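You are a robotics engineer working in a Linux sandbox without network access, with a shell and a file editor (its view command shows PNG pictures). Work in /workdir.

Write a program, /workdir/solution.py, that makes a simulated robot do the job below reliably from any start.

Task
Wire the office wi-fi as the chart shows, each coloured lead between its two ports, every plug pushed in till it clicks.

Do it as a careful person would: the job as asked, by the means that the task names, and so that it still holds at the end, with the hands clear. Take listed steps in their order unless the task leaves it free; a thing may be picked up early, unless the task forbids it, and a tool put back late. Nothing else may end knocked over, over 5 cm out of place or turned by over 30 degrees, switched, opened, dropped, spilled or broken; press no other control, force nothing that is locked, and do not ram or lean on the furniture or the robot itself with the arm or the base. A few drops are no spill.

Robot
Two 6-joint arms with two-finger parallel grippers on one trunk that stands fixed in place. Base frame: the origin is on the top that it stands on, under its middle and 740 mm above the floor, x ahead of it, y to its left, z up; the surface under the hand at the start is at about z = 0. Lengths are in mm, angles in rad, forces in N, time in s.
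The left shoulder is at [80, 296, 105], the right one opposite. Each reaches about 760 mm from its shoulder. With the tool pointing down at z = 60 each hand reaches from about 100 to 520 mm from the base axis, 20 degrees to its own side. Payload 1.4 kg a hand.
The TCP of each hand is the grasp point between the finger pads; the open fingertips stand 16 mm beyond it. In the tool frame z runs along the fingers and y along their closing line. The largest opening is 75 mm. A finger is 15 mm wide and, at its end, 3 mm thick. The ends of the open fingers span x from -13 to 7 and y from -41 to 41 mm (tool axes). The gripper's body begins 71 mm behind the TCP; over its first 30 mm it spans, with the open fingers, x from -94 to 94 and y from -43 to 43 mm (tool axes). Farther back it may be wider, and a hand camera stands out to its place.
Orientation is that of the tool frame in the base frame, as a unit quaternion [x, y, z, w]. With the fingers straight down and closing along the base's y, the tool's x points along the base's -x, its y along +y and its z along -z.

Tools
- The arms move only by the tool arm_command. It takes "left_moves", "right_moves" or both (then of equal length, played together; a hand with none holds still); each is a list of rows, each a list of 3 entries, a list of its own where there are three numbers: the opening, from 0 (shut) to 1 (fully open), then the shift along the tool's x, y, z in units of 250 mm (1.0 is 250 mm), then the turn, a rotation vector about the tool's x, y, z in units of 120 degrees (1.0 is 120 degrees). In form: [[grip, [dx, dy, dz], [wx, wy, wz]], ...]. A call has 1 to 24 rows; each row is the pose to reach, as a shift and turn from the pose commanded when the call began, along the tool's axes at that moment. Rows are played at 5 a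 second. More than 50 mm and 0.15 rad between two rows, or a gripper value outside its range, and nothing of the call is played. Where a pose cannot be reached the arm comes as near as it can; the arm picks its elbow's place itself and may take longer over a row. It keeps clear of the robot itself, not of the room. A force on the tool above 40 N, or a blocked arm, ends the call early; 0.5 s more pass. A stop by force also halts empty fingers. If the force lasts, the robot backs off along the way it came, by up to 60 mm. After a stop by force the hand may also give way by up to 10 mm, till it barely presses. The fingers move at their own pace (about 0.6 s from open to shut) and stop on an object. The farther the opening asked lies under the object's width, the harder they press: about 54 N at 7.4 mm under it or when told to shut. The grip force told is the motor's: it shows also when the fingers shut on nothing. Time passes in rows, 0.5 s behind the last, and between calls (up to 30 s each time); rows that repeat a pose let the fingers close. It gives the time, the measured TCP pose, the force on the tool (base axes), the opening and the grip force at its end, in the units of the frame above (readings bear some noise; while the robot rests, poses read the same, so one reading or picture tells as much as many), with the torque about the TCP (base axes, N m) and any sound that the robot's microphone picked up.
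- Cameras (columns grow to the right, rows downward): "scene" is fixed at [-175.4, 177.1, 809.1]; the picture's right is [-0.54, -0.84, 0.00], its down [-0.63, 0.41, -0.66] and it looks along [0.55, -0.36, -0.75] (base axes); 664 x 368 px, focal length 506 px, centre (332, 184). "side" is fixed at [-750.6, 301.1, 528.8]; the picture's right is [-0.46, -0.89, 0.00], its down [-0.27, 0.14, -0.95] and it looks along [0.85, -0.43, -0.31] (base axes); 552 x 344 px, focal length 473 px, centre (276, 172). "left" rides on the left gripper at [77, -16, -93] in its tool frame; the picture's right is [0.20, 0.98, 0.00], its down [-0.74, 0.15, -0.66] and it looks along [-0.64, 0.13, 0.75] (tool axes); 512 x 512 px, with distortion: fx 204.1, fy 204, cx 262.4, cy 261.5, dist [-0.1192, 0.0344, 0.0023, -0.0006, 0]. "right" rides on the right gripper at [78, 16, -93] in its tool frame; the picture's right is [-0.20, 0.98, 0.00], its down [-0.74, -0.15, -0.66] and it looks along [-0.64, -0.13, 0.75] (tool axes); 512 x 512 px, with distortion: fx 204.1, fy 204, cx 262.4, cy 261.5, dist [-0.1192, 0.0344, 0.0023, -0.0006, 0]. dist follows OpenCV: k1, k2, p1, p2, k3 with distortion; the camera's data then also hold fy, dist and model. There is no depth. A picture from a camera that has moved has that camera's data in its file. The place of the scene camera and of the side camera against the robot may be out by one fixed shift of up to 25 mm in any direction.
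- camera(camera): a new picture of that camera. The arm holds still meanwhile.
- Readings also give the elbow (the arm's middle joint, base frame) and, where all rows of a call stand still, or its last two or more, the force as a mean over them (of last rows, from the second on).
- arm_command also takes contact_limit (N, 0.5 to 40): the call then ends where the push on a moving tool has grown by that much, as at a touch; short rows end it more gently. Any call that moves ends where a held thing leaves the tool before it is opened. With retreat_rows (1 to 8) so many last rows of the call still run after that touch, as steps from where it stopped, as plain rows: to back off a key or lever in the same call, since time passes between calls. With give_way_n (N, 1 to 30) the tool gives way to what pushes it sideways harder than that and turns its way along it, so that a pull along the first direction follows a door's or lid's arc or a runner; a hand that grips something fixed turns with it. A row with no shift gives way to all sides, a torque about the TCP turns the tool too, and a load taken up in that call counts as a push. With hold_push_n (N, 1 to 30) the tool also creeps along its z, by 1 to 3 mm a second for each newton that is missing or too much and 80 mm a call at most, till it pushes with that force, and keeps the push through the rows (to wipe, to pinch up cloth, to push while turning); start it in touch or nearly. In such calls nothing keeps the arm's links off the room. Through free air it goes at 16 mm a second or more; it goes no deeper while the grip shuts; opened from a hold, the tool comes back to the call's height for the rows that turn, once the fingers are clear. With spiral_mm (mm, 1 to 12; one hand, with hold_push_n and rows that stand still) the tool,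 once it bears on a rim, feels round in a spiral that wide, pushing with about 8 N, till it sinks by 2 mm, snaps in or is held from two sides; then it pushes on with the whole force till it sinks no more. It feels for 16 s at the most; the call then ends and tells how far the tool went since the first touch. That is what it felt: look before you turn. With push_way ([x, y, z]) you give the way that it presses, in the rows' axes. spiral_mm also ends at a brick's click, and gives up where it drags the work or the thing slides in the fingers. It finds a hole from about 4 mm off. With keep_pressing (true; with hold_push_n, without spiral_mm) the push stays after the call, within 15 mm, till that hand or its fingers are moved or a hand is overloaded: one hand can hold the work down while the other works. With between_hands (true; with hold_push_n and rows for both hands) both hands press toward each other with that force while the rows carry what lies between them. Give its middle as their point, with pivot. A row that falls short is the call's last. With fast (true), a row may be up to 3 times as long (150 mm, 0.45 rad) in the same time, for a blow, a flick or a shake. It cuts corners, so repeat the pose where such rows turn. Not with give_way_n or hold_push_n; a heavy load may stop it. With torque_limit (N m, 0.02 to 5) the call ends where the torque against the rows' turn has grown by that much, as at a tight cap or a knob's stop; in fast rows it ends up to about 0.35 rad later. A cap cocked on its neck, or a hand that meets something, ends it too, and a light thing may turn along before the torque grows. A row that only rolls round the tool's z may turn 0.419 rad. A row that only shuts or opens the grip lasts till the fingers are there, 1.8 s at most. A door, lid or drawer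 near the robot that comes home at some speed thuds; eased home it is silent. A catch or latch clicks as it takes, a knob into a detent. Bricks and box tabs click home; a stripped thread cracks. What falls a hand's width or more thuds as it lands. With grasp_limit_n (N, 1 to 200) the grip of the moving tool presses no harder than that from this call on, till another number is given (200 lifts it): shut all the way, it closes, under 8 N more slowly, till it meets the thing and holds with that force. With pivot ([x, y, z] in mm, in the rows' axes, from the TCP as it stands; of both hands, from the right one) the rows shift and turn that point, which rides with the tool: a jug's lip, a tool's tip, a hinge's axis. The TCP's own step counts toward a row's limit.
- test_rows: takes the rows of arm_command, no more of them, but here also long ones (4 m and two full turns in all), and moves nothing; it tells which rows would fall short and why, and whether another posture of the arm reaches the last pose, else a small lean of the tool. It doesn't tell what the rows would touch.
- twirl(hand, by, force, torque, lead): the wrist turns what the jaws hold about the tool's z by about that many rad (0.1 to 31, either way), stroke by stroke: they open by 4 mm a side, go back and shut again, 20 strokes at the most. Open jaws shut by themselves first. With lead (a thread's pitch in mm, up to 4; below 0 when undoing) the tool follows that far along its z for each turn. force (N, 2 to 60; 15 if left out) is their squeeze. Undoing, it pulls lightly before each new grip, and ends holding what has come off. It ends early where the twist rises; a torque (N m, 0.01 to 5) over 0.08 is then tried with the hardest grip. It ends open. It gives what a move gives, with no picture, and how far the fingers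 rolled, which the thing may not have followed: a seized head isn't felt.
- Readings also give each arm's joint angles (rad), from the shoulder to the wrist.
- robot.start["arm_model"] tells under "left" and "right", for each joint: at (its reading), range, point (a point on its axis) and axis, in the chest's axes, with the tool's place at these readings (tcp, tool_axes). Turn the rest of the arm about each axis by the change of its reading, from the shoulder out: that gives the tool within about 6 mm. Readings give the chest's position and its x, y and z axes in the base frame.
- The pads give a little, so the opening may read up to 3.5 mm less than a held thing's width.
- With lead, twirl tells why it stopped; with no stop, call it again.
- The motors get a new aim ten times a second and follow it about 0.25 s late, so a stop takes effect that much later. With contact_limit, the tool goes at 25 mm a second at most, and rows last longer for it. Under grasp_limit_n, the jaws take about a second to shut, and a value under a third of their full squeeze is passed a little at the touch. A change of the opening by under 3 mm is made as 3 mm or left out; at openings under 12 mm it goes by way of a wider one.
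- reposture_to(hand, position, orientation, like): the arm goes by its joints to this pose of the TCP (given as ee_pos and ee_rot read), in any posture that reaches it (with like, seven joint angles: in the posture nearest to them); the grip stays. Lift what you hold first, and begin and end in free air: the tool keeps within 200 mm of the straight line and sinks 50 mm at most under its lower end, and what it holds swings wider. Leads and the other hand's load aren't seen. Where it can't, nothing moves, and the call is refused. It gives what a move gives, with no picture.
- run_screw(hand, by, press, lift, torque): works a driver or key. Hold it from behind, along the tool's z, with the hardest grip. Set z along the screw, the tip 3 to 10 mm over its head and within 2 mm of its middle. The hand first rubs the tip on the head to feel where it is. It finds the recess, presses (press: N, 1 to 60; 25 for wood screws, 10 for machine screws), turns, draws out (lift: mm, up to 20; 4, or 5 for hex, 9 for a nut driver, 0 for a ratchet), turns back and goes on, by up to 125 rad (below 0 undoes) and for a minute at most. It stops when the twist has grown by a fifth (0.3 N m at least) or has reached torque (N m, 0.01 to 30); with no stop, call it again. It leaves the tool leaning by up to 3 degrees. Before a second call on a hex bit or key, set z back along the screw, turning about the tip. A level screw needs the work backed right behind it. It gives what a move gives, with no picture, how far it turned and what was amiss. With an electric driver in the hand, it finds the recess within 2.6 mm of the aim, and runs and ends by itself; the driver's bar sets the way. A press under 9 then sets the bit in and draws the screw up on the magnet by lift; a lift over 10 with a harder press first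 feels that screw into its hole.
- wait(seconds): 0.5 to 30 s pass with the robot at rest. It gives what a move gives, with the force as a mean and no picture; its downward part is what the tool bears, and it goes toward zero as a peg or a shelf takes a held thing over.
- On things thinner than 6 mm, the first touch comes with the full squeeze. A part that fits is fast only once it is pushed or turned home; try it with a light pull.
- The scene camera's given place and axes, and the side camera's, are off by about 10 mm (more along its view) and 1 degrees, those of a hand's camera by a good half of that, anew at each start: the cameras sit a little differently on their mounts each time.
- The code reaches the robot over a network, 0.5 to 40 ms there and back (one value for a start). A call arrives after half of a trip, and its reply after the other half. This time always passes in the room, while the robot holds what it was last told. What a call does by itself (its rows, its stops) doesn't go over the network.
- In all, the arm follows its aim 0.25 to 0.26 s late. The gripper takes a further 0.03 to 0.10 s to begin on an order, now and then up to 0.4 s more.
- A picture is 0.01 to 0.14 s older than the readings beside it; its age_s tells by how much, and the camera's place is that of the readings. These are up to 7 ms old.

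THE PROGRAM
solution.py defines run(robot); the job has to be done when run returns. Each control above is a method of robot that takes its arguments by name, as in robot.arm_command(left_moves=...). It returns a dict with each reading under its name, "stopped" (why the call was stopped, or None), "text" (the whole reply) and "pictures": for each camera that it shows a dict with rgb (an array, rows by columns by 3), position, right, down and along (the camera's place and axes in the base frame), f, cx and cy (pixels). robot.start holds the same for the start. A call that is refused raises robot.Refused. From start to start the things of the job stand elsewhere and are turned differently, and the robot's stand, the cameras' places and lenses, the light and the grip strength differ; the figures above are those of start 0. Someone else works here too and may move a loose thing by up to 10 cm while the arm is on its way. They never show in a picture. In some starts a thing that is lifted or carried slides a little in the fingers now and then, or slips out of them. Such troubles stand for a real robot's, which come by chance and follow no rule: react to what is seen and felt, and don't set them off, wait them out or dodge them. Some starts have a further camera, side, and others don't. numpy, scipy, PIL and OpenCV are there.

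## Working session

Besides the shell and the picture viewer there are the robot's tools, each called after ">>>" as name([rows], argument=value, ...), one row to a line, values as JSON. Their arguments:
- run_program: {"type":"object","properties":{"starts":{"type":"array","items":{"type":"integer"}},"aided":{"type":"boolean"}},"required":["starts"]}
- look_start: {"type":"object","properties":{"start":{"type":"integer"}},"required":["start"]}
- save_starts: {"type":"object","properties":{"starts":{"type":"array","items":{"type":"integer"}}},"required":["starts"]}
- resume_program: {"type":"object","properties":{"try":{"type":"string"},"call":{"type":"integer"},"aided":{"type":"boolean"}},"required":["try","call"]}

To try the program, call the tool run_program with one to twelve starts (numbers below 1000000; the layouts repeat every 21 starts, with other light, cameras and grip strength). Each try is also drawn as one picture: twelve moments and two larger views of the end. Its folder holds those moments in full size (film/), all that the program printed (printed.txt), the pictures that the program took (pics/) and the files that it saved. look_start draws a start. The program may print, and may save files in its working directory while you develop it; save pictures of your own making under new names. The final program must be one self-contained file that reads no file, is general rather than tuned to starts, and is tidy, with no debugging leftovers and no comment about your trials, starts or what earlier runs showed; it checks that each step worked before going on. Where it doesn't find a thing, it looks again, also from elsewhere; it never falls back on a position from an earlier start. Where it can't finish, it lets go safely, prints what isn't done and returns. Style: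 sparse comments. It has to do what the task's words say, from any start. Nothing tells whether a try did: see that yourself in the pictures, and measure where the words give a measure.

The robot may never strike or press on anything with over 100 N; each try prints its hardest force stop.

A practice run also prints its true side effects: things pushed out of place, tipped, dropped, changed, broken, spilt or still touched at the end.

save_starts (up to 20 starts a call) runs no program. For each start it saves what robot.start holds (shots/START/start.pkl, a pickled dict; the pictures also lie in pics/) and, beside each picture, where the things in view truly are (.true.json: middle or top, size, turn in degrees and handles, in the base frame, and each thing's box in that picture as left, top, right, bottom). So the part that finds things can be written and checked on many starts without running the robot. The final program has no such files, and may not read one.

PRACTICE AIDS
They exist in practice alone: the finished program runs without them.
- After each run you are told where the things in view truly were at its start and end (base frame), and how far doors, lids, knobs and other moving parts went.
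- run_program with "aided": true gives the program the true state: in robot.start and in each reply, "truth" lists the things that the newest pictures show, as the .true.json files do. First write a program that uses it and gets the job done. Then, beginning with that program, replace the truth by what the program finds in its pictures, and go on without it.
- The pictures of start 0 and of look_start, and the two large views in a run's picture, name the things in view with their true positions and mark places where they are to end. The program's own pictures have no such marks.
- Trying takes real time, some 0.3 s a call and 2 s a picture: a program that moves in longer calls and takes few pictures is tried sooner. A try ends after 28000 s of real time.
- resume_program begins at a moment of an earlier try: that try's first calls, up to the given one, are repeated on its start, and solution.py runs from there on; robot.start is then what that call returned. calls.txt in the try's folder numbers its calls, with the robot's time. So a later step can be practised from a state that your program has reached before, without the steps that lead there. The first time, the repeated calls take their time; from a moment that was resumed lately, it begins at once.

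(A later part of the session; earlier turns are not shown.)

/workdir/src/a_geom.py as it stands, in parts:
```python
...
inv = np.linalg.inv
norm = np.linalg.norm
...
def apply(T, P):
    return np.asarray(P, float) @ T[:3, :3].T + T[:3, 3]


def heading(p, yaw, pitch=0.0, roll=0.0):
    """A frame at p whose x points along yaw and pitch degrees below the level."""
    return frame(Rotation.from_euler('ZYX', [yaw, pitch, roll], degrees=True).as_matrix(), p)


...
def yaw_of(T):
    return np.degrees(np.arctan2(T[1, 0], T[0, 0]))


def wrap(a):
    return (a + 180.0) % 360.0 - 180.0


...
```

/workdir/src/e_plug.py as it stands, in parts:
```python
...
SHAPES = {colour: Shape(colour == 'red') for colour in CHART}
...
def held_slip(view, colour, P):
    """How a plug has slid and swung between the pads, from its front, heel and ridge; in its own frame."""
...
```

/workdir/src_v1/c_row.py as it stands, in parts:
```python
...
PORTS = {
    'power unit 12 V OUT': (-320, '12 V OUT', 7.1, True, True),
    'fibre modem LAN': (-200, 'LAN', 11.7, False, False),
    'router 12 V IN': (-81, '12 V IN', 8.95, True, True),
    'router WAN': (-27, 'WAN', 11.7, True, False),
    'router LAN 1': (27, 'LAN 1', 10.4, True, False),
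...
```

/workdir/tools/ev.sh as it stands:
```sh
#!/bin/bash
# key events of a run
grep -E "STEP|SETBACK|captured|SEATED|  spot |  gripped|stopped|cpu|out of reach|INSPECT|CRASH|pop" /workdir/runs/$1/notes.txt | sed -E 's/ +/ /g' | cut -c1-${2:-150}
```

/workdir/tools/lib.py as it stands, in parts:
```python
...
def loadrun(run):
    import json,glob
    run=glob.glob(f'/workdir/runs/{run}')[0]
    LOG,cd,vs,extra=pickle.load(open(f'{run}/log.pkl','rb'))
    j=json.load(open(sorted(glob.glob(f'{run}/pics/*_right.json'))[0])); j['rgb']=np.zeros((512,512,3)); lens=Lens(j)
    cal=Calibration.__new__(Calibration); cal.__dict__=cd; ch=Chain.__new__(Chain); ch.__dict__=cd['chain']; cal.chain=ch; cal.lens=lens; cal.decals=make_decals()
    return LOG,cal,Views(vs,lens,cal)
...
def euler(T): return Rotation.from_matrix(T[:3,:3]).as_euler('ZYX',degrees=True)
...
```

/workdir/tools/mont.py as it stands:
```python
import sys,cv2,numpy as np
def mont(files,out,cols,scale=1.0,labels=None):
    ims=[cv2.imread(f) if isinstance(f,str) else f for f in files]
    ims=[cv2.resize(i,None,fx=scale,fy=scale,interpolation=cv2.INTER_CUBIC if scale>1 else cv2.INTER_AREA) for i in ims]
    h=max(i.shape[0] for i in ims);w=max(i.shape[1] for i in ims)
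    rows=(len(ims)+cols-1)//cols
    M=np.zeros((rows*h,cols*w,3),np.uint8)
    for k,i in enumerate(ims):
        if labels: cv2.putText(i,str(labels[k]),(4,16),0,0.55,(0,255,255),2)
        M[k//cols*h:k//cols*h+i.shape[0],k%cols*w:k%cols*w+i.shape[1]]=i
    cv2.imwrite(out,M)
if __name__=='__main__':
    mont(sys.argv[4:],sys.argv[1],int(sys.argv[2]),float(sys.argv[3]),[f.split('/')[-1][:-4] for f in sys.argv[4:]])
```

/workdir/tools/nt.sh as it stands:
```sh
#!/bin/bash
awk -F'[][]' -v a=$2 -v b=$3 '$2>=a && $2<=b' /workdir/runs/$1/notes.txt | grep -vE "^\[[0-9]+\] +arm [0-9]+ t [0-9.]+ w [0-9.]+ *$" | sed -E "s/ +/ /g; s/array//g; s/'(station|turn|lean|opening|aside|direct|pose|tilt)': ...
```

View /workdir/runs/013_start2/film.png

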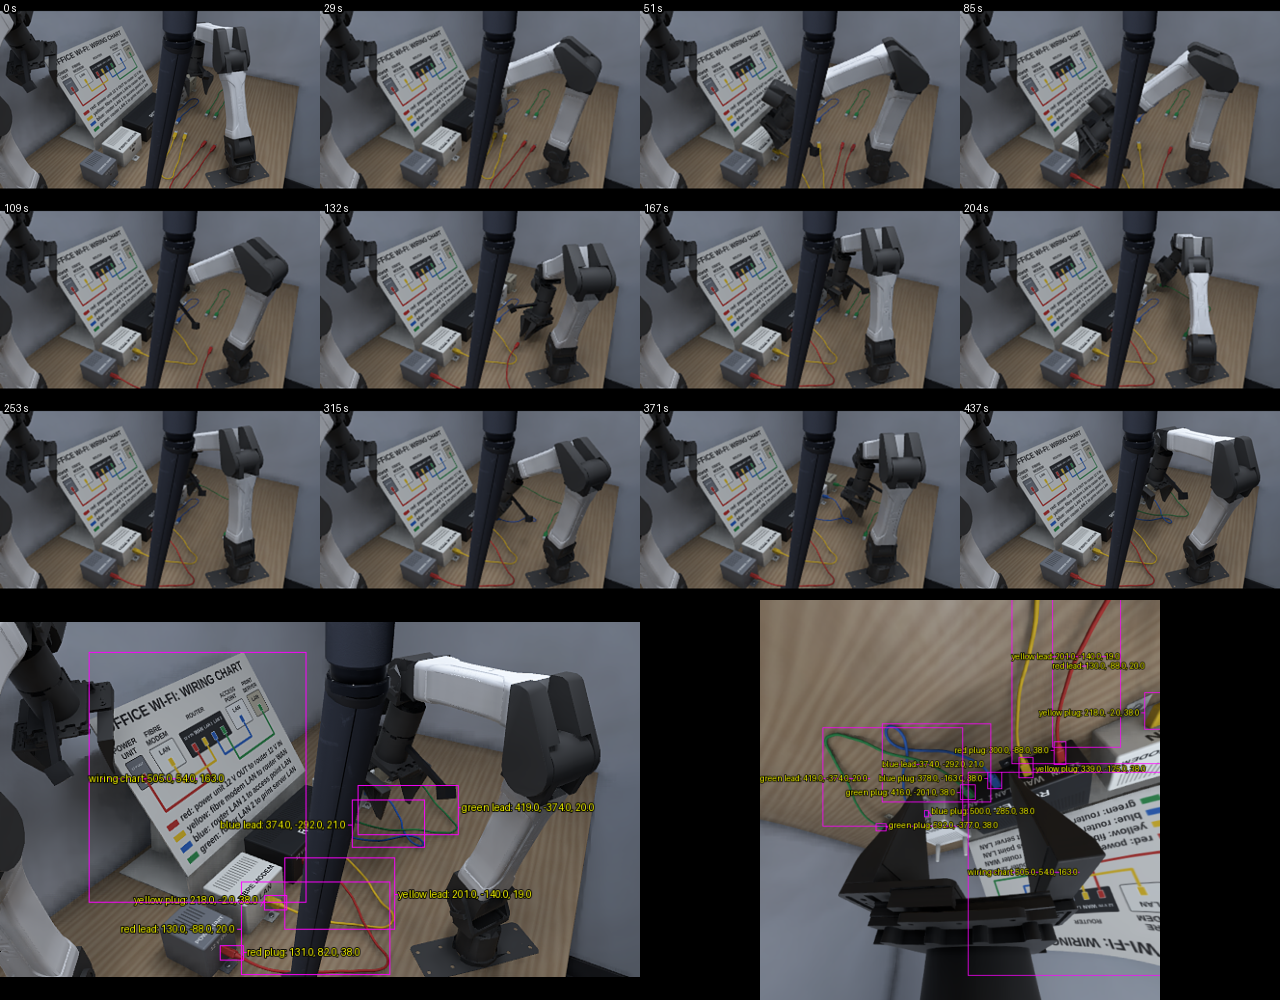

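```bash
cd /workdir; tools/ev.sh 013_start0 130 | head -120
```

```text
[12] STEP yellow
[21] gripped [-9.28 0.25 17.01 -0.07 32.93 0.21] asked [-9.63 0. 16.83 -0. 33. 0. ] width 13.0
[26] captured yellow fibre modem LAN try 0
[27] SEATED yellow fibre modem LAN True
[30] STEP red
[38] gripped [-8. -2.62 17.17 15.76 28.74 0.04] asked [-8.32 -2.39 17.1 16. 29. 0. ] width 11.0
[44] SETBACK the plug did not go home
[44] spot [ -46.15 -143.16] yaw 0 swing -84 rests -10 cost 0.53
[51] STEP red
[60] gripped [-8.63 0.61 16.46 0.28 29.21 0.21] asked [-8.66 0. 17.1 -0. 29. 0. ] width 11.0
[66] SETBACK the plug did not go home
[66] spot [ -43.83 -160.89] yaw 4 swing -68 rests 4 cost 0.47
[71] STEP red
[80] gripped [-9.01 -1.1 15.93 0.04 29.16 -0.01] asked [-8.66 0. 17.1 -0. 29. 0. ] width 11.0
[86] captured red power unit 12 V OUT try 0
[87] SEATED red power unit 12 V OUT True
[90] STEP yellow
[102] gripped [ 1.33 -0.77 16.76 179.7 -0.1 0.59] asked [ 0.7 0. 16.7 180. 0. 0. ] width 3.0
[103] spot [-123.47 -65.85] yaw 16 swing -79 rests 16 cost 0.31
[107] STEP yellow
[108] arm 18 t 179.6 w 59.2 heard: pop
[118] gripped [ 1.57 0.14 17.43 179.73 -0.33 -0.38] asked [ 0.7 0. 16.7 180. 0. 0. ] width 2.5
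[119] spot [-119.9 -73.8] yaw 10 swing -84 rests 10 cost 0.31
[126] INSPECT power unit 12 V OUT 0 True
[128] INSPECT fibre modem LAN inf True
[128] STEP yellow
[137] gripped [-9.76 0.06 15.98 0.07 33.08 -0.05] asked [-9.63 0. 16.83 -0. 33. 0. ] width 16.2
[138] spot [-72.42 -80.54] yaw 42 swing -32 rests 52 cost 0.5
[142] STEP yellow
[151] gripped [-9.55 -0.19 16.38 -0.15 32.86 0.09] asked [-9.63 0. 16.83 -0. 33. 0. ] width 13.0
[156] captured yellow fibre modem LAN try 0
[157] arm 13 t 250.3 w 13.0 stopped in row 9 (right hand): the arm was blocked; the commanded pose is now the measured one
[160] captured yellow fibre modem LAN try 1
[161] SEATED yellow fibre modem LAN True
[164] STEP yellow
[175] gripped [-9.9 1.5 15.41 -8. 33.14 -0.15] asked [-9.53 1.34 16.83 -8. 33. 0. ] width 17.0
[176] spot [-131.73 -108.3 ] yaw 43 swing -45 rests 53 cost 0.27
[182] STEP red
[187] arm 6 t 291.3 w 59.8 right hand out of reach, approached as far as the arm can: row 6 (row 6: the arm would meet the robot's
[187] viewpoint: the arm was stopped on its way
[198] gripped [ 1.04 0.61 16.47 179.85 -0.1 0.11] asked [ 0.7 0. 16.7 180. 0. 0. ] width 11.0
[199] spot [-107.04 -118. ] yaw 21 swing -80 rests 12 cost 0.29
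[204] STEP red
[213] gripped [ 0.28 -0.67 16.48 0.09 0.41 -0.11] asked [-0.7 0. 16.7 -0. 0. 0. ] width 11.0
[214] spot [ -85.52 -127.07] yaw -5 swing -82 rests 4 cost 0.16
[219] STEP red
[228] gripped [ 1.08 -0.74 16.37 -179.98 -0.26 -0.17] asked [ 0.7 0. 16.7 180. 0. 0. ] width 11.0
[229] spot [ -97.64 -101.78] yaw 30 swing -69 rests 20 cost 0.15
[234] STEP red
[244] gripped [-9.08 -1.43 15.84 0.3 33.45 -0.09] asked [-9.63 0. 16.83 -0. 33. 0. ] width 11.0
[250] captured red router 12 V IN try 0
[251] arm 18 t 381.3 w 11.0 heard: snap stopped in row 9 (right hand): the arm was blocked; the commanded pose is now the measured
[252] SEATED red router 12 V IN True
[255] STEP green
[264] gripped [-8.98 0.11 16.48 0.07 32.82 -0.04] asked [-9.63 0. 16.83 -0. 33. 0. ] width 13.0
[269] captured green print server LAN try 0
[270] SEATED green print server LAN True
[273] STEP blue
[282] gripped [ 5.51 -0.71 17.33 -179.69 20.39 0.22] asked [ 6.34 -0. 17.39 180. 20. 0. ] width 13.0
[283] spot [ 253.17 -138.15] yaw -39 swing -97 rests -68 cost 1.36
[288] STEP blue
[300] gripped [-8.88 -3.07 16.79 24.17 32.78 0.42] asked [-8.8 -3.92 16.83 24. 33. 0. ] width 13.0
[306] captured blue access point LAN try 0
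[307] SEATED blue access point LAN True
[310] STEP blue
[323] gripped [ 5.89 0.88 17.6 179.84 20.4 0.22] asked [ 6.34 2. 17.39 180. 20. 0. ] width 13.0
[324] spot [ 118.33 -195.79] yaw -38 swing -110 rests -77 cost 1.61
[329] STEP blue
[338] gripped [-9.69 -0.18 16.68 -0.09 32.99 0.13] asked [-9.63 0. 16.83 -0. 33. 0. ] width 12.8
[352] captured blue router LAN 1 try 4
[354] arm 23 t 563.6 w 12.8 stopped in row 13 (right hand): the arm was blocked; the commanded pose is now the measured one
[356] arm 19 t 566.8 w 12.8 heard: snap stopped in row 10 (right hand): the arm was blocked; the commanded pose is now the measure
[357] SEATED blue router LAN 1 True
[360] STEP green
[371] gripped [-8.67 0.08 16.9 0.08 28.87 -0.03] asked [-8.66 0. 17.1 -0. 29. 0. ] width 13.0
[387] captured green router LAN 2 try 5
[388] SEATED green router LAN 2 True
[393] INSPECT power unit 12 V OUT 0 True
[395] INSPECT fibre modem LAN 0 True
[397] INSPECT router 12 V IN 1 True
[399] INSPECT router WAN inf False
[399] INSPECT router LAN 1 1 True
[399] INSPECT router LAN 2 -1 True
[401] INSPECT access point LAN 1 True
[405] INSPECT print server LAN 1 True
[405] STEP yellow
[413] SETBACK no room for the hand at the plug
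[415] STEP yellow
[424] gripped [ -5.97 0.69 20.45 -0.42 20.5 -10.82] asked [ -6.34 2.67 19.55 -0. 20. -10. ] width 6.8
[425] spot [-241.08 -71.27] yaw 148 swing 49 rests 167 cost 0.84
[431] STEP yellow
[437] SETBACK no room for the hand at the plug
[439] STEP yellow
[446] SETBACK the fingers met something on their way down
[448] STEP yellow
[457] gripped [-6.45 0. 16.95 0.08 20.13 0.06] asked [-6.34 0. 17.39 -0. 20. 0. ] width 16.5
[458] spot [-175.11 -98.66] yaw -180 swing 82 rests -170 cost 1.33
[464] INSPECT power unit 12 V OUT 0 True
[466] INSPECT fibre modem LAN -1 True
[468] INSPECT router 12 V IN 1 True
[470] INSPECT router WAN inf False
[470] INSPECT router LAN 1 1 True
[470] INSPECT router LAN 2 -1 True
[472] INSPECT access point LAN 0 True
[476] INSPECT print server LAN 1 True
[476] STEP yellow
[487] gripped [ -1.35 3.23 17.54 0.02 0.16 -10.04] asked [ -0.7 2.88 18.88 -0. 0. -10. ] width 7.0
[488] spot [-229.09 -84.62] yaw 177 swing 60 rests 177 cost 0.88
[494] STEP yellow
[503] gripped [-0.9 -0.26 15.73 0.03 0.34 -0.08] asked [-0.7 0. 16.7 -0. 0. 0. ] width 16.5
[504] spot [-252.84 -112.8 ] yaw -210 swing 54 rests -181 cost 0.83
[512] INSPECT power unit 12 V OUT 1 True
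[514] INSPECT fibre modem LAN 1 True
[514] INSPECT router 12 V IN 1 True
[516] INSPECT router LAN 1 2 True
[518] INSPECT router LAN 2 -1 True
[522] INSPECT access point LAN 0 True
[524] INSPECT print server LAN 1 True
[524] STEP yellow
[535] gripped [-9.87 -0.41 15.26 -0.08 33.2 -0.16] asked [-9.63 0. 16.83 -0. 33. 0. ] width 11.0
```

```bash
cd /workdir/tools; cat aims.py; python aims.py 013_start2 0 90 2>&1 | tail -30; python aims.py 013_start0 0 125 2>&1 | tail -30
```

```text
from lib import *
# aims.py RUN a b : commanded vs read pose per call
LOG,cal,V=loadrun(sys.argv[1]); a,b=int(sys.argv[2]),int(sys.argv[3])
import glob,json
B=se3(cal.theta)@cal.base
aim=None
for i,(n,kw,r) in enumerate(LOG):
    if n=='camera': continue
    if n=='reposture_to': aim=frame(Rotation.from_quat(kw['orientation']).as_matrix(),kw['position'])
    elif aim is not None and 'right_moves' in kw:
        g,d,w=kw['right_moves'][-1]; aim=aim@se3(np.r_[np.array(d)*250,np.array(w)*np.radians(120)])
    if a<=i+1<=b:
        P=rpose(r); q=np.array(r['right_joint angles'])[cal.chain.used]
        s=''
        if aim is not None:
            qa=cal.chain.ik(aim,q); s=f"miss {B[:3,:3]@(P[:3,3]-aim[:3,3])} dq {np.round((q-qa)*1000) if qa is not None else None}"
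        print(i+1,n[:3],len(kw.get('right_moves',[])),numbers_of(B@P),'F',B[:3,:3]@r['right_force'],'w',r['right_width'],s)
46 arm 15 [-309.4   -10.17   58.75   89.18   33.69   45.  ] F [-0.99  0.44 -0.01] w 10.8 miss [ 0.61 -2.31 -3.63] dq [ 6. -1.  3. 13. 13.  2.]
48 arm 2 [-312.12  -10.88   62.67   90.34   34.35   45.64] F [-0.98 -0.68 -0.74] w 21.7 miss [-2.11 -3.01  0.29] dq [ 8. -5.  1.  9. -1.  2.]
49 arm 3 [-289.04  -18.13   76.54   89.4    33.39   45.23] F [-0.32  0.81 -1.09] w 21.7 miss [-0.71 -0.86 -3.08] dq [ 5.  6.  4. -4.  5.  6.]
50 arm 12 [-36.97 -65.88  79.12  84.86  13.53  -2.94] F [ 0.64 -1.05 -0.51] w 59.8 miss [ 1.36  0.21 -0.27] dq [-1. -3.  5. -7.  6.  2.]
52 arm 3 [-84.67 -76.45  80.84  69.64  24.23  -0.45] F [ 1.28 -1.4  -1.11] w 59.8 miss [ 0.75 -0.74  0.09] dq [-4. -1.  0.  3. -4. -5.]
54 arm 3 [-13.97 -76.94  79.08  84.79  13.19  -3.17] F [-1.47 -2.27 -1.99] w 59.8 miss [-0.7  -1.47 -0.04] dq [ 5. -8.  8. -2.  5.  4.]
56 arm 10 [ -83.96 -111.23   57.67   29.56   36.99    3.4 ] F [0.15 1.13 0.03] w 27.9 miss [-0.17 -0.07  0.36] dq [ 1. -1. -1.  3. -2. -2.]
58 arm 5 [ -84.62 -110.12   25.36   29.13   36.96    3.55] F [0.4  0.11 1.21] w 27.9 miss [-0.13 -0.34  0.57] dq [-2. -6.  1.  2. -6. -7.]
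59 arm 2 [ -84.61 -110.11   25.06   28.76   36.84    3.54] F [0.34 0.05 0.51] w 12.7 miss [-0.13 -0.33  0.27] dq [-2. -2.  1.  2. -6. -0.]
61 arm 13 [-19.24 -51.14  59.79  86.81  36.14  -2.13] F [-0.14 -0.56  2.58] w 12.7 miss [-1.26  0.08  1.41] dq [ 7. -6.  0. -0.  5.  2.]
62 arm 14 [-18.61 -35.83  58.09  86.82  35.8   -2.  ] F [-0.61  0.1  -1.01] w 12.7 miss [-1.01 -0.79 -0.83] dq [ 3. -4.  6. -2.  2.  1.]
64 arm 24 [-16.76 -20.74  59.11  86.87  36.34  -1.32] F [-0.56  0.02 -0.41] w 12.7 miss [-0.82 -1.89 -2.34] dq [ -4.  -2.   9.  -0. -12.   0.]
65 arm 18 [-16.22 -16.84  58.82  86.56  36.39  -1.1 ] F [-0.52  0.47 -1.6 ] w 12.7 miss [-0.27 -2.05 -2.77] dq [ -8.  -1.  12.  -4. -16.   4.]
66 rep 0 [-17.42 -16.62  59.    86.72  36.55  -0.97] F [-0.29  0.69  0.81] w 12.7 miss [-1.2   0.22  0.18] dq [ 2. -1.  3. -3. -3.  1.]
68 arm 2 [-17.07 -16.56  59.01  86.72  36.55  -0.97] F [0.21 0.2  0.21] w 23.9 miss [-0.85  0.29  0.19] dq [ 0. -1.  3. -3. -3.  1.]
69 arm 3 [-17.43 -25.79  85.69  86.52  35.88  -1.41] F [-0.34 -0.47 -0.72] w 23.9 miss [ 0.42 -0.72 -3.67] dq [ -6.   2.  12. -11.  -6.   3.]
70 arm 6 [  45.6  -187.1    76.89   84.91   11.91   -3.33] F [1.15 3.22 0.81] w 59.8 miss [ 0.26  1.88 -0.  ] dq [-1.  3. -2. -4. -4.  3.]
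72 arm 8 [ -28.09 -168.53   76.04   48.67   14.36   -0.64] F [0.07 2.59 1.17] w 59.8 miss [ 0.18  0.54 -0.36] dq [-0. -1.  3. -6. -2.  1.]
74 arm 9 [  -7.13 -220.01   47.02    2.45  -11.31   -0.78] F [-1.29  0.83  1.19] w 21.7 miss [-0.09 -1.58 -0.08] dq [ 1.  2.  0.  2.  4. -9.]
76 arm 5 [  -6.81 -218.37   15.65    1.95  -10.81   -0.51] F [-0.46 -0.73  0.97] w 21.7 miss [0.33 0.12 0.93] dq [ 4. -6. -0.  4.  4.  1.]
77 arm 2 [  -6.95 -218.65   15.44    1.7   -11.03   -0.61] F [-0.58  0.27  0.79] w 10.8 miss [ 0.19 -0.15  0.72] dq [ 3. -3. -2.  4.  4.  1.]
79 arm 7 [  -9.38 -187.9    31.46  -27.65  -11.16    1.36] F [-0.02 -0.16  0.6 ] w 10.8 miss [ 0.06 -1.52  0.39] dq [ 0. -4. -0.  3.  8. -5.]
80 arm 2 [  -8.48 -186.28   17.52  -27.74  -11.25    1.28] F [-0.37  0.34  0.7 ] w 10.8 miss [-0.03 -0.45  0.82] dq [ 6. -5. -1.  4.  8. -1.]
81 arm 2 [  -8.45 -186.4    16.51  -27.82  -11.4     1.46] F [ 0.67 -0.19  1.61] w 21.7 miss [-0.01 -0.57 -0.19] dq [ 2. -5.  2. -1.  4. -1.]
82 arm 3 [  -9.72 -187.84   45.96  -28.05  -11.52    1.21] F [0.15 0.71 0.02] w 21.7 miss [-0.79 -1.43 -2.41] dq [-1. -0. 11. -7.  4.  1.]
83 arm 17 [ -57.15 -131.91   75.08   84.18   12.76   -2.31] F [ 1.61 -2.75 -0.83] w 59.8 miss [-1.62 -1.8  -2.32] dq [ 5.  3.  7.  2.  0. 10.]
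85 arm 3 [  25.3  -132.95   75.58   85.6    12.06   -3.6 ] F [-0.75 -0.87  1.26] w 59.8 miss [-0.92 -2.33 -2.46] dq [ 3. -9. 16. -7.  5.  1.]
87 arm 14 [ -46.03 -159.74   54.83   -3.01   35.26    4.61] F [-0.15  0.42  0.41] w 27.6 miss [-0.21  0.06  0.39] dq [ -7.  -1.  -2.  -0. -10. -12.]
89 arm 5 [ -42.12 -159.48   26.31   -2.68   29.96    4.47] F [0.26 0.25 1.11] w 27.6 miss [1.03 1.02 1.73] dq [-3. -4. -4.  1.  3. -5.]
90 arm 1 [ -42.93 -161.11   24.05   -2.5    29.95    4.16] F [-0.37  1.59  1.53] w 27.6 miss [0.54 0.25 1.06] dq [-0. -1. -3.  2.  3. -5.]
84 arm 14 [-312.61  -34.54   53.58   89.15   29.7    45.69] F [0.22 0.92 0.02] w 11.0 miss [ 0.68 -0.9  -1.28] dq [-1.  1. -1.  6. -3. -4.]
86 arm 24 [-313.48  -22.75   54.69   89.33   30.22   45.5 ] F [-0.34 -0.9  -1.13] w 11.0 miss [ 0.23 -4.93 -3.04] dq [ 3. -7. 14.  1. -0. -2.]
87 arm 13 [-313.31  -17.94   54.79   89.11   31.12   44.84] F [-0.57  0.14  0.39] w 11.0 miss [ 0.4  -1.13 -2.96] dq [10. -4. 11. -5. 27.  1.]
89 arm 2 [-316.3   -18.78   59.01   90.34   31.41   45.77] F [-0.46 -1.58  1.16] w 22.0 miss [-2.6  -1.97  1.26] dq [10. -6.  5. -5.  4.  1.]
90 arm 3 [-293.56  -26.66   74.55   89.07   30.14   45.58] F [-0.67  1.44 -1.29] w 22.0 miss [-1.46 -0.5  -1.85] dq [  8.   2.   7. -13.  10.   7.]
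91 arm 12 [-126.47  -32.29   80.97   90.44   21.56   -0.5 ] F [-0.5  -0.49  0.08] w 60.0 miss [ 1.48  0.77 -0.93] dq [-4.  0.  4. -8.  5.  1.]
93 arm 7 [-116.09  -41.58   82.42   40.86   33.34    1.71] F [-0.03  0.82  1.42] w 60.0 miss [0.11 1.03 0.23] dq [ -6.  -2.   0.  -7. -10.  -6.]
95 arm 9 [-111.28  -19.93  102.05   85.57   33.07    0.25] F [ 1.06 -2.89 -0.83] w 60.0 miss [-1.6  -2.45 -0.46] dq [ 7. -3.  2.  9.  2.  9.]
97 arm 20 [-209.36  -52.19   58.57 -140.04   -1.04   -1.41] F [ 0.73 -0.12  2.21] w 14.5 miss [0.94 1.15 3.04] dq [-6. -6. -4.  6. -3. -0.]
99 arm 5 [-206.49  -54.19   26.28 -139.95   -1.54   -0.51] F [-0.24 -0.38  1.39] w 14.5 miss [ 4.09 -2.17  2.26] dq [ -5. -11.   7.  11.   9.   0.]
100 arm 1 [-209.12  -53.71   23.94 -139.83   -1.55   -0.39] F [ 2.01 -1.39  1.62] w 14.5 miss [ 5.51 -3.68  2.4 ] dq [ -5. -16.  11.  14.  11.  -2.]
101 arm 1 [-208.84  -53.29   24.05 -139.85   -1.45    0.18] F [ 2.13 -2.67  1.89] w 14.2 miss [ 5.79 -4.91  2.41] dq [ -4. -12.   7.  25.  11.   1.]
102 arm 2 [-210.25  -52.29   24.14 -139.95   -1.2    -0.38] F [ 0.52 -1.59  1.68] w 3.0 miss [ 4.38 -3.91  2.5 ] dq [ -4. -14.   6.  18.   4.   1.]
104 arm 6 [-194.39  -57.68   41.39 -157.18    1.3    -7.  ] F [-4.53  5.08 -1.7 ] w 3.0 miss [-20.39  22.34   3.28] dq [ 11.   3. -17. -91. -34. -35.]
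105 arm 2 [-193.41  -57.15   32.11 -157.75    1.09   -7.52] F [-2.87  1.67  2.37] w 3.0 miss [-18.79  22.99   8.83] dq [  8. -14. -21. -78. -27. -28.]
106 arm 2 [-191.3   -61.11   31.48 -158.34    0.95   -6.62] F [-2.57  2.81  1.9 ] w 14.5 miss [-16.68  19.03   8.2 ] dq [  8. -14. -19. -66. -25. -18.]
107 arm 3 [-188.62  -64.19   50.49 -158.31    0.76   -5.14] F [-1.14  3.36 -5.06] w 14.5 miss [-14.31  16.7   -4.36] dq [  6.  15.   2. -89. -25. -22.]
108 arm 18 [-149.63  -34.37   75.53   93.31   20.07    2.52] F [-0.19  0.65 -0.69] w 59.2 miss [-8.99 -2.09 -6.04] dq [  1.  18.   4.  -3. -47.  19.]
110 arm 7 [-194.69   16.66  130.97   70.59   21.97    0.4 ] F [ 1.22 -3.86 -1.85] w 59.2 miss [-0.   -0.75  0.59] dq [ 1. -6.  6. -2.  4.  1.]
112 arm 3 [-100.03    5.69  129.51   85.27   21.14   -0.41] F [-0.52  3.28  2.35] w 59.2 miss [1.06 0.05 1.66] dq [ -2.   6. -14.  14.   1.   1.]
114 arm 19 [-207.32  -49.89   59.66 -145.1    -1.21   -1.43] F [-0.09  1.46  1.13] w 22.2 miss [0.19 1.72 3.61] dq [-4. -6. -9.  6.  2.  0.]
116 arm 5 [-207.14  -49.49   28.26 -145.1    -1.35   -1.22] F [ 0.33 -0.66  1.09] w 22.2 miss [0.47 0.93 3.63] dq [-1. -6. -7. 10.  4.  1.]
117 arm 1 [-207.78  -50.13   25.04 -144.98   -1.34   -1.33] F [ 0.67 -0.46  1.81] w 22.5 miss [1.03 1.58 4.29] dq [-4. -8. -6.  8.  4. -3.]
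118 arm 2 [-207.57  -50.2    25.14 -145.1    -1.45   -1.34] F [1.02 0.59 2.23] w 2.5 miss [1.24 1.5  4.39] dq [-4. -8. -6. 10.  6. -1.]
120 arm 7 [-190.18  -84.16   41.46 -168.23   -0.78   -1.48] F [ 1.21 -2.18 -1.12] w 2.5 miss [-2.43 -0.58  1.41] dq [ 7. -3. -3.  3. -3.  1.]
121 arm 2 [-188.87  -84.15   26.48 -168.6    -0.69   -1.35] F [ 0.13 -2.4  -0.44] w 2.5 miss [-0.7  -0.62  1.66] dq [ 1. -6. -1.  6. -3. -1.]
122 arm 1 [-189.12  -83.98   24.88 -168.6    -0.77   -1.49] F [-0.3   0.13  0.7 ] w 2.5 miss [-1.74 -0.96  1.96] dq [ 5. -6. -2.  7. -3.  5.]
123 arm 2 [-188.82  -83.83   24.19 -168.6    -0.66   -1.46] F [-0.23 -0.78  0.38] w 13.5 miss [-1.44 -0.81  1.27] dq [ 4. -6. -0.  2. -5.  3.]
124 arm 3 [-186.94  -85.85   54.4  -168.61   -0.68   -0.99] F [ 0.88 -1.52 -2.01] w 13.5 miss [ 0.89 -1.61 -1.95] dq [-3. -0.  8. -3. -5. -3.]
125 arm 17 [-330.77   18.64  131.26   90.05   12.01    0.42] F [ 0.43 -2.53 -0.94] w 60.2 miss [0.9  0.15 1.13] dq [ -4. -10.  11.  -8.  -3.  -3.]
```

```bash
cd /workdir; cat src/d_calib.py; tools/nt.sh 013_start0 371 389 200
```

```text
# ---------------------------------------------------------------- where the hand truly is

PLAY = np.array([2.9, 0.7, 0.5, 0.6, 1.8, 1.2]) * 1e-3
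OFFSET, SLACK, SAG, LENGTH, MOUNT = np.s_[6:12], np.s_[12:18], np.s_[18:24], np.s_[24:39], np.s_[39:45]
PICTURE_SPREAD = np.array([0.2, 0.2, 0.2, 0.001, 0.001, 0.001])
PIXEL_NOISE = 0.15


class View:
    """A picture of the hand camera, with the arm's state when it was taken."""

    def __init__(self, lens, picture, q, slack, width):
        self.lens, self.rgb = lens, np.asarray(picture['rgb']).astype(np.float32)
        self.grey = self.rgb.mean(2)
        axes = np.array([picture['right'], picture['down'], picture['along']], float).T
        self.read = frame(Rotation.from_matrix(axes).as_matrix(), picture['position'])
        self.q, self.slack, self.width = q, slack.copy(), width
        self.points, self.pixels = np.zeros((0, 3)), np.zeros((0, 2))
        self.C = self.tool = self.hand = self.hidden = None
        self.maps = {}

    def values(self, image, points, covered=None):
        """The image at these points of the desk frame; nan where they can't be seen."""
        uv = self.lens.project(points, self.C)
        blind = self.hidden if covered is None else self.hidden | covered
        return np.where(self.lens.inside(uv, 2) & (sample(blind, uv) == 0), sample(image, uv), np.nan)

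    def forget(self):
        self.rgb = self.grey = self.hand = self.hidden = self.maps = None


class Calibration:
    """The errors of the arm's readings (base, joint offsets, play, sag, links, camera), fitted to the boxes' labels."""

    def __init__(self, chain, lens, nominal):
        self.chain, self.lens, self.nominal = chain, lens, nominal
        self.decals, self.views, self.base = make_decals(), [], np.eye(4)
        self.mean, spread = np.zeros(45), np.ones(45)
        spread[:6] = 60, 60, 15, 0.03, 0.03, 0.2
        spread[OFFSET] = 1e-4, 0.02, 0.02, 0.025, 0.025, 0.03
        self.mean[SLACK], spread[SLACK] = PLAY, PLAY * 0.25
        self.mean[SAG], spread[SAG] = (0, 7e-4, 9e-4, 0.007, 0.025, 0), (1e-5, 4e-4, 8e-4, 0.003, 0.006, 1e-5)
        spread[LENGTH] = 0.8
        self.information = np.diag(spread ** -2.0)
        self.theta = self.mean.copy()

    def set_mount(self, v, information):
        self.mean[MOUNT] = self.theta[MOUNT] = v
        self.information[MOUNT, MOUNT] = information

    @property
    def mount(self):
        return self.nominal @ se3(self.theta[MOUNT])

    def effects(self, q, slack):
        """Maps from the parameters to the joints' errors and to the shift that the links' errors cause."""
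        T, p, axes = self.chain.links(q)
        masses = [(1.2, (p[1] + p[2]) / 2, 2), (0.9, (p[2] + p[3]) / 2, 3), (0.4, p[3], 3), (0.4, p[4], 5),
                  (0.7, apply(T, (-44, 0, -100)), 6)]
        levers = np.array([sum(m * (c - p[i]) for m, c, link in masses if link > i) for i in range(6)])
        torque = (np.cross(levers, (0, 0, -9.81e-3)) * axes).sum(1)
        joints, links = np.zeros((6, 45)), np.zeros((3, 45))
        joints[:, OFFSET], joints[:, SLACK], joints[:, SAG] = np.eye(6), -np.diag(slack), np.diag(torque)
        across = np.cross(axes[:5], [axes[1], p[2] - p[1], p[3] - p[2], axes[4], axes[5]])
        across /= norm(across, axis=1)[:, None]
        links[:, LENGTH] = np.vstack([axes[:5], across, np.cross(axes[:5], across)]).T
        return inv(T), joints, links

    def correction(self, q, slack):
        """What turns a read pose into the true one in the desk frame."""
        undo, joints, links = self.effects(q, slack)
        return se3(self.theta) @ self.base @ shift(*links @ self.theta) @ self.chain.fk(q + joints @ self.theta) @ undo

    def predict(self, view):
        return self.correction(view.q, view.slack) @ view.read @ se3(self.theta[MOUNT])

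    def sensitivity(self, view, C):
        _, joints, links = self.effects(view.q, view.slack)
        _, p, axes = self.chain.links(view.q + joints @ self.theta)
        B, R = se3(self.theta) @ self.base, C[:3, :3]
        p, axes = apply(B, p), axes @ B[:3, :3].T
        A = np.hstack([np.cross(axes, C[:3, 3] - p) @ R, axes @ R]).T @ joints
        A[:3] += R.T @ B[:3, :3] @ links
        A[:3, :3] = A[3:, 3:6] = R.T
        A[:3, 3:6] = (np.cross(np.eye(3), C[:3, 3]) @ R).T
        A[:, MOUNT] = np.eye(6)
        return A

    def observe(self, view, C, reach):
        clear = 1 - grow(view.hidden, 2)
        found = [m for m in (match_decal(self.lens, view.grey, clear, C, d, reach) for d in self.decals) if m]
        view.points = np.array([m[0] for m in found]).reshape(-1, 3)
        view.pixels = np.array([m[1] for m in found]).reshape(-1, 2)

    def settle(self, view, spread=PICTURE_SPREAD, tolerance=2.0):
        """Fits one picture's own pose; returns the pull of its marks on the predicted pose."""
        C, e = self.predict(view), np.zeros(6)
        pull, H = np.zeros(6), np.zeros((6, 6))
        if len(view.points):
            r, J = jacobian(lambda v: (self.lens.project(view.points, C @ se3(v)) - view.pixels).ravel(), 6)
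            for scale in tolerance * np.array([16, 6, 2, 1, 1]):
                miss = ((r + J @ e).reshape(-1, 2) ** 2).sum(1) / (scale * PIXEL_NOISE) ** 2
                w = np.repeat(1 / (1 + miss), 2) / PIXEL_NOISE ** 2
                H, g = J.T @ (J * w[:, None]), J.T @ (w * r)
                e = -np.linalg.solve(H + np.diag(spread ** -2.0), g)
            view.misfit = norm((r + J @ e).reshape(-1, 2), axis=1)
            share = inv(np.eye(6) + H * spread ** 2)
            pull, H = share @ g, share @ H
        view.C = C @ se3(e)
        view.tool = view.C @ inv(self.mount)
        return C, pull, H

    def fit(self, rounds=2, tolerance=2.0):
        for _ in range(rounds):
            H, g = self.information.copy(), self.information @ (self.theta - self.mean)
            for view in self.views:
                C, pull, h = self.settle(view, tolerance=tolerance)
                A = self.sensitivity(view, C)
                H, g = H + A.T @ h @ A, g + A.T @ pull
            self.theta -= np.linalg.solve(H, g)
        for view in self.views:
            self.settle(view, tolerance=tolerance)

    def acquire(self, views):
        """Finds the row in the pictures and fits everything to it; false if the row isn't in them."""
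        self.views = list(views)
        v, information = fit_mount(self.lens, self.nominal, [view.grey for view in views], np.median([view.width for view in views]))
        self.set_mount(v, information)
        for view in views:
            view.hand = view.hidden = hand_mask(self.lens, self.mount, view.width)
        starts = sorted(((find_router(self.lens, view.grey, view.read @ se3(v), self.decals), view) for view in views[1:-1]),
                        key=lambda s: -s[0][0])
        for (score, desk), best in starts:
            if score < 0.6:
                break
            self.base = inv(heading((*desk[:2, 3], 0), yaw_of(desk)))
            self.theta, self.views = self.mean.copy(), [best]
            self.observe(best, inv(desk) @ best.read @ se3(v), 8)
            self.fit(4, 30)
            for view in sorted(views, key=lambda other: norm(other.read[:3, 3] - best.read[:3, 3])):
                self.observe(view, self.predict(view), 16)
                self.views += [view] * (view is not best)
                self.fit(2, 30)
                self.fit(2, 6)
            for reach in (6, 3):
                for view in views:
                    self.observe(view, view.C, reach)
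                self.fit(3)
            if sum((view.misfit < 0.5).sum() for view in views if len(view.points)) >= 5 * len(views):
                return True
        return False

    def add(self, view, bodies):
        """Takes in a new picture; the bodies are known things that hide parts of it."""
        view.hand = hand_mask(self.lens, self.mount, view.width)
        view.hidden = view.hand | grow(self.lens.fill(bodies, self.predict(view)), 1)
        self.observe(view, self.predict(view), 6)
        self.settle(view, PICTURE_SPREAD * 4)
        self.observe(view, view.C, 3)
        self.views = self.views[:5] + self.views[5:][-30:] + [view]
        self.fit(1)
[371] gripped [-8.67 0.08 16.9 0.08 28.87 -0.03] asked [-8.66 0. 17.1 -0. 29. 0. ] width 13.0
[372] view 109 marks 3 tool [ 42.29 -130.72 18.6 158.39 28.86 -0.12] res [0.24 0.12 0.06]
[372] travel [ 81. -58.67 50.5 90. 28.87 0. ] routes 1 wanted 10 spare 12.0
[374] tip [-0.07 -7.24 -0.33] ang [0.18 0.09 0.19] trim [0. 0. 0.]
[375] view 110 marks 6 tool [ 81.27 -43.91 50.12 90.03 28.78 0.12] res [ 0.12 -0. -0.06]
[375] slip -0.5 0.0 edges 1.98
[376] tip [ 0.1 1.2 -1.53] ang [-0.58 1.36 -0.05] trim [0.98 0.57 0.41]
[377] tip [ 0.01 -4.58 -0.45] ang [-0.04 0.31 -0.01] trim [0.98 0.57 0.41]
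[378] tip [-0.18 1.54 0.45] ang [-0.15 0.44 0.5 ] trim [-0.14 -0.05 0.72]
[379] tip [-0.81 -6.14 0.14] ang [ 0.23 0.01 -0. ] trim [-0.14 -0.05 0.72]
[380] view 111 marks 6 tool [ 81.06 -43.41 50.69 90.09 28.95 0.01] res [ 0.66 -0.43 -0.04]
[380] slip -0.5 0.0 edges 2.08
[381] tip [0.98 0.76 1.09] ang [-0.47 0.94 0.4 ] trim [ 0.44 -0.06 0.53]
[382] tip [-0.27 -5.74 -0.38] ang [ 0.04 0.07 -0.06] trim [ 0.44 -0.06 0.53]
[383] tip [ 1.71 0.37 -1.12] ang [-0.55 1.09 0.11] trim [ 0.36 -0.14 0.83]
[384] tip [ 0.09 -6.17 -0.45] ang [0.09 0.17 0.09] trim [ 0.36 -0.14 0.83]
[385] tip [ 1.41 0.67 -2.1 ] ang [-0.52 1.13 0.5 ] trim [0.37 0.38 1.32]
[386] tip [-0.28 -5.8 -0.25] ang [-0.07 0.18 -0.08] trim [0.37 0.38 1.32]
[387] tip [-0.91 8.17 0.66] ang [-0.08 -0.12 -0.19] trim [0.39 0.31 1.52]
[387] captured green router LAN 2 try 5
[388] arm 13 t 642.9 w 13.0 heard: snap
[388] tip [-0.78 13.31 0.48] ang [ 0.02 -0.29 0.22] trim [0.39 0.31 1.52]
[388] pressed 24 (0, 0)
[388] SEATED green router LAN 2 True
[389] view 112 marks 5 tool [ 80.33 -23.38 50.34 89.98 29.1 0.23] res [ 0.64 -0.3 -0.37]
```

```bash
cd /workdir/tools; cat inhand.py | head -30; cat > tipb.py <<'E'
from lib import *
import glob
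# tipb.py PAT : true vs believed tip offsets at the stand-off views
for run in sorted(glob.glob('/workdir/runs/'+sys.argv[1])):
    name=run.split('/')[-1]
    LOG,cal,V=loadrun(name)
    seatedtrue={}
    for d in V.vs:
        if not d.get('truth'): continue
        for port,c in d['seated'].items():
            for t in d['truth']:
                if t['name']==c+' plug':
                    p=apply(d['base'],t['centre'])
                    if abs(p[0]-PORTS[port][0])<8 and abs(p[2]-38)<8 and p[1]>-25: seatedtrue.setdefault(port,[]).append(np.r_[t['centre'],t['yaw']])
    if len(seatedtrue)<2: continue
    med={p:np.median(v,0) for p,v in seatedtrue.items()}
    ps=sorted(med,key=lambda p:PORTS[p][0]); ex=(med[ps[-1]]-med[ps[0]])[:3]; ex[2]=0; ex/=norm(ex); R=np.c_[ex,np.cross([0,0,1],ex),[0,0,1]]
    o=np.mean([med[p][:3]-R@[PORTS[p][0],-13,38] for p in ps],0); yaw0=np.degrees(np.arctan2(ex[1],ex[0]))
    for i,d in enumerate(V.vs):
        if not d.get('truth') or not d['held']: continue
        c,G=d['held']; P=d['tool']@inv(G)
        if not(-40<P[1,3]<-33+8 and P[2,3]>28) and not (-50<P[1,3]<-33 and P[2,3]>28): continue
        port=min(PORTS,key=lambda p:abs(PORTS[p][0]-P[0,3]))
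        ts=[t for t in d['truth'] if t['name']==c+' plug']
        if not ts: continue
        t=min(ts,key=lambda t:norm(R.T@(t['centre']-o)-P[:3,3])); cen=R.T@(t['centre']-o)
        if norm(cen-P[:3,3])>12: continue
        yaw=wrap(t['yaw']-yaw0+90); pitch=90-t['tilt']
        v=V[i]; sl=held_slip(v,c,P); P2=P@sl
        m=np.array([PORTS[port][0],0,38]); tip=SHAPES[c].tip
        tt=apply(heading(cen,yaw,pitch),(tip,0,0))-m; tb=apply(P2,(tip,0,0))-m
        print(name[4:],i,port[:14].ljust(14),'centre err',cen-P2[:3,3],'yaw',round(wrap(yaw-yaw_of(P2)),1),'pitch',round(pitch,1),round(euler(P2)[1],1),'tip err',tt-tb)
E
python tipb.py '013*'
```

```text
from lib import *
import glob,re
# per direct attempt: grip, truth pitch before / at grip / at port, outcome
for run in sorted(glob.glob('/workdir/runs/'+sys.argv[1])):
    name=os.path.basename(run); LOG,cal,V=loadrun(name); L=open(run+'/notes.txt').read().split('\n')
    blocks=[]; 
    for l in L:
        if ' STEP ' in l: blocks.append([])
        if blocks: blocks[-1].append(l)
    for b in blocks:
        t='\n'.join(b)
        if ' tip ' not in t: continue
        ids=[int(x) for x in re.findall(r'view (\d+) marks',t)]
        held=[i for i in ids if V.vs[i]['held']]
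        ref=re.findall(r'refit \[(.*?)\] \[(.*?)\]',t)[-1]; pr=[float(x) for x in ref[1].split()]
        ask=[float(x) for x in re.findall(r'asked \[(.*?)\]',t)[-1].split()]
        out=[]
        class W: pass
        for i in (held[0]-1,held[0],held[1]):
            d=V.vs[i]; w=W(); w.__dict__=d; c,G=V.vs[held[0]]['held']
            P=(V.vs[held[0]] if i<held[0] else d)['tool']@inv(G)
            tp=true_plug(w,c,P)
            if tp is None: out.append('--'); continue
            out.append(f"p {90-tp[2]['tilt']:3.0f}/{euler(P)[1] if i>=held[0] else pr[1]:4.1f} dz {tp[2]['centre'][2]-P[2,3]:4.1f}")
        res=' '.join(re.sub(r'\s+',' ',x) for x in re.findall(r'captured \w+ (.*)',t)[-1:]+re.findall(r'SEATED.* (\d+ \(.*)',t)+re.findall(r'SETBACK \w+ (.*)',t))
        print(name[4:],held[0],c[:3],f"turn {ask[3]:3.0f} tilt {ask[5]:3.0f} roll {pr[2]:3.0f} w",re.findall(r'width ([\d.]+)',t)[-1],'|',' | '.join(out),'|',res)
start0 9 fibre modem LA centre err [0.26 1.94 0.29] yaw 0.0 pitch 3 2.4 tip err [0.25 1.93 0.04]
start0 15 power unit 12  centre err [-1.21  4.05  0.35] yaw -0.2 pitch 0 0.2 tip err [-1.12  4.05  0.41]
start0 20 power unit 12  centre err [-0.64  0.15  0.4 ] yaw 0.3 pitch -1 -0.5 tip err [-0.75  0.15  0.61]
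start0 25 power unit 12  centre err [0.28 1.83 1.1 ] yaw -0.3 pitch -1 0.4 tip err [0.42 1.83 1.64]
start0 47 fibre modem LA centre err [ 0.35 -1.05  0.95] yaw -0.0 pitch 1 0.9 tip err [ 0.36 -1.05  0.92]
start0 73 router 12 V IN centre err [-0.29  0.1   1.07] yaw -0.2 pitch 0 -0.0 tip err [-0.22  0.1   1.06]
start0 79 print server L centre err [-0.16  1.04  0.41] yaw -0.1 pitch 0 0.0 tip err [-0.11  1.04  0.42]
start0 90 access point L centre err [ 0.08  6.09 -1.24] yaw -0.1 pitch 0 -0.5 tip err [ 0.12  6.09 -1.46]
start0 102 router LAN 1   centre err [0.23 1.97 0.36] yaw -0.1 pitch 3 0.3 tip err [ 0.3   1.93 -0.85]
start0 103 router LAN 1   centre err [-0.04  1.9   0.11] yaw -0.0 pitch 3 0.3 tip err [-0.02  1.86 -1.13]
start0 110 router LAN 2   centre err [-0.27  1.06  0.65] yaw 0.9 pitch 0 0.1 tip err [-0.66  1.06  0.69]
start0 111 router LAN 2   centre err [0.64 1.23 1.06] yaw 0.8 pitch 0 -0.1 tip err [0.28 1.23 1.02]
```

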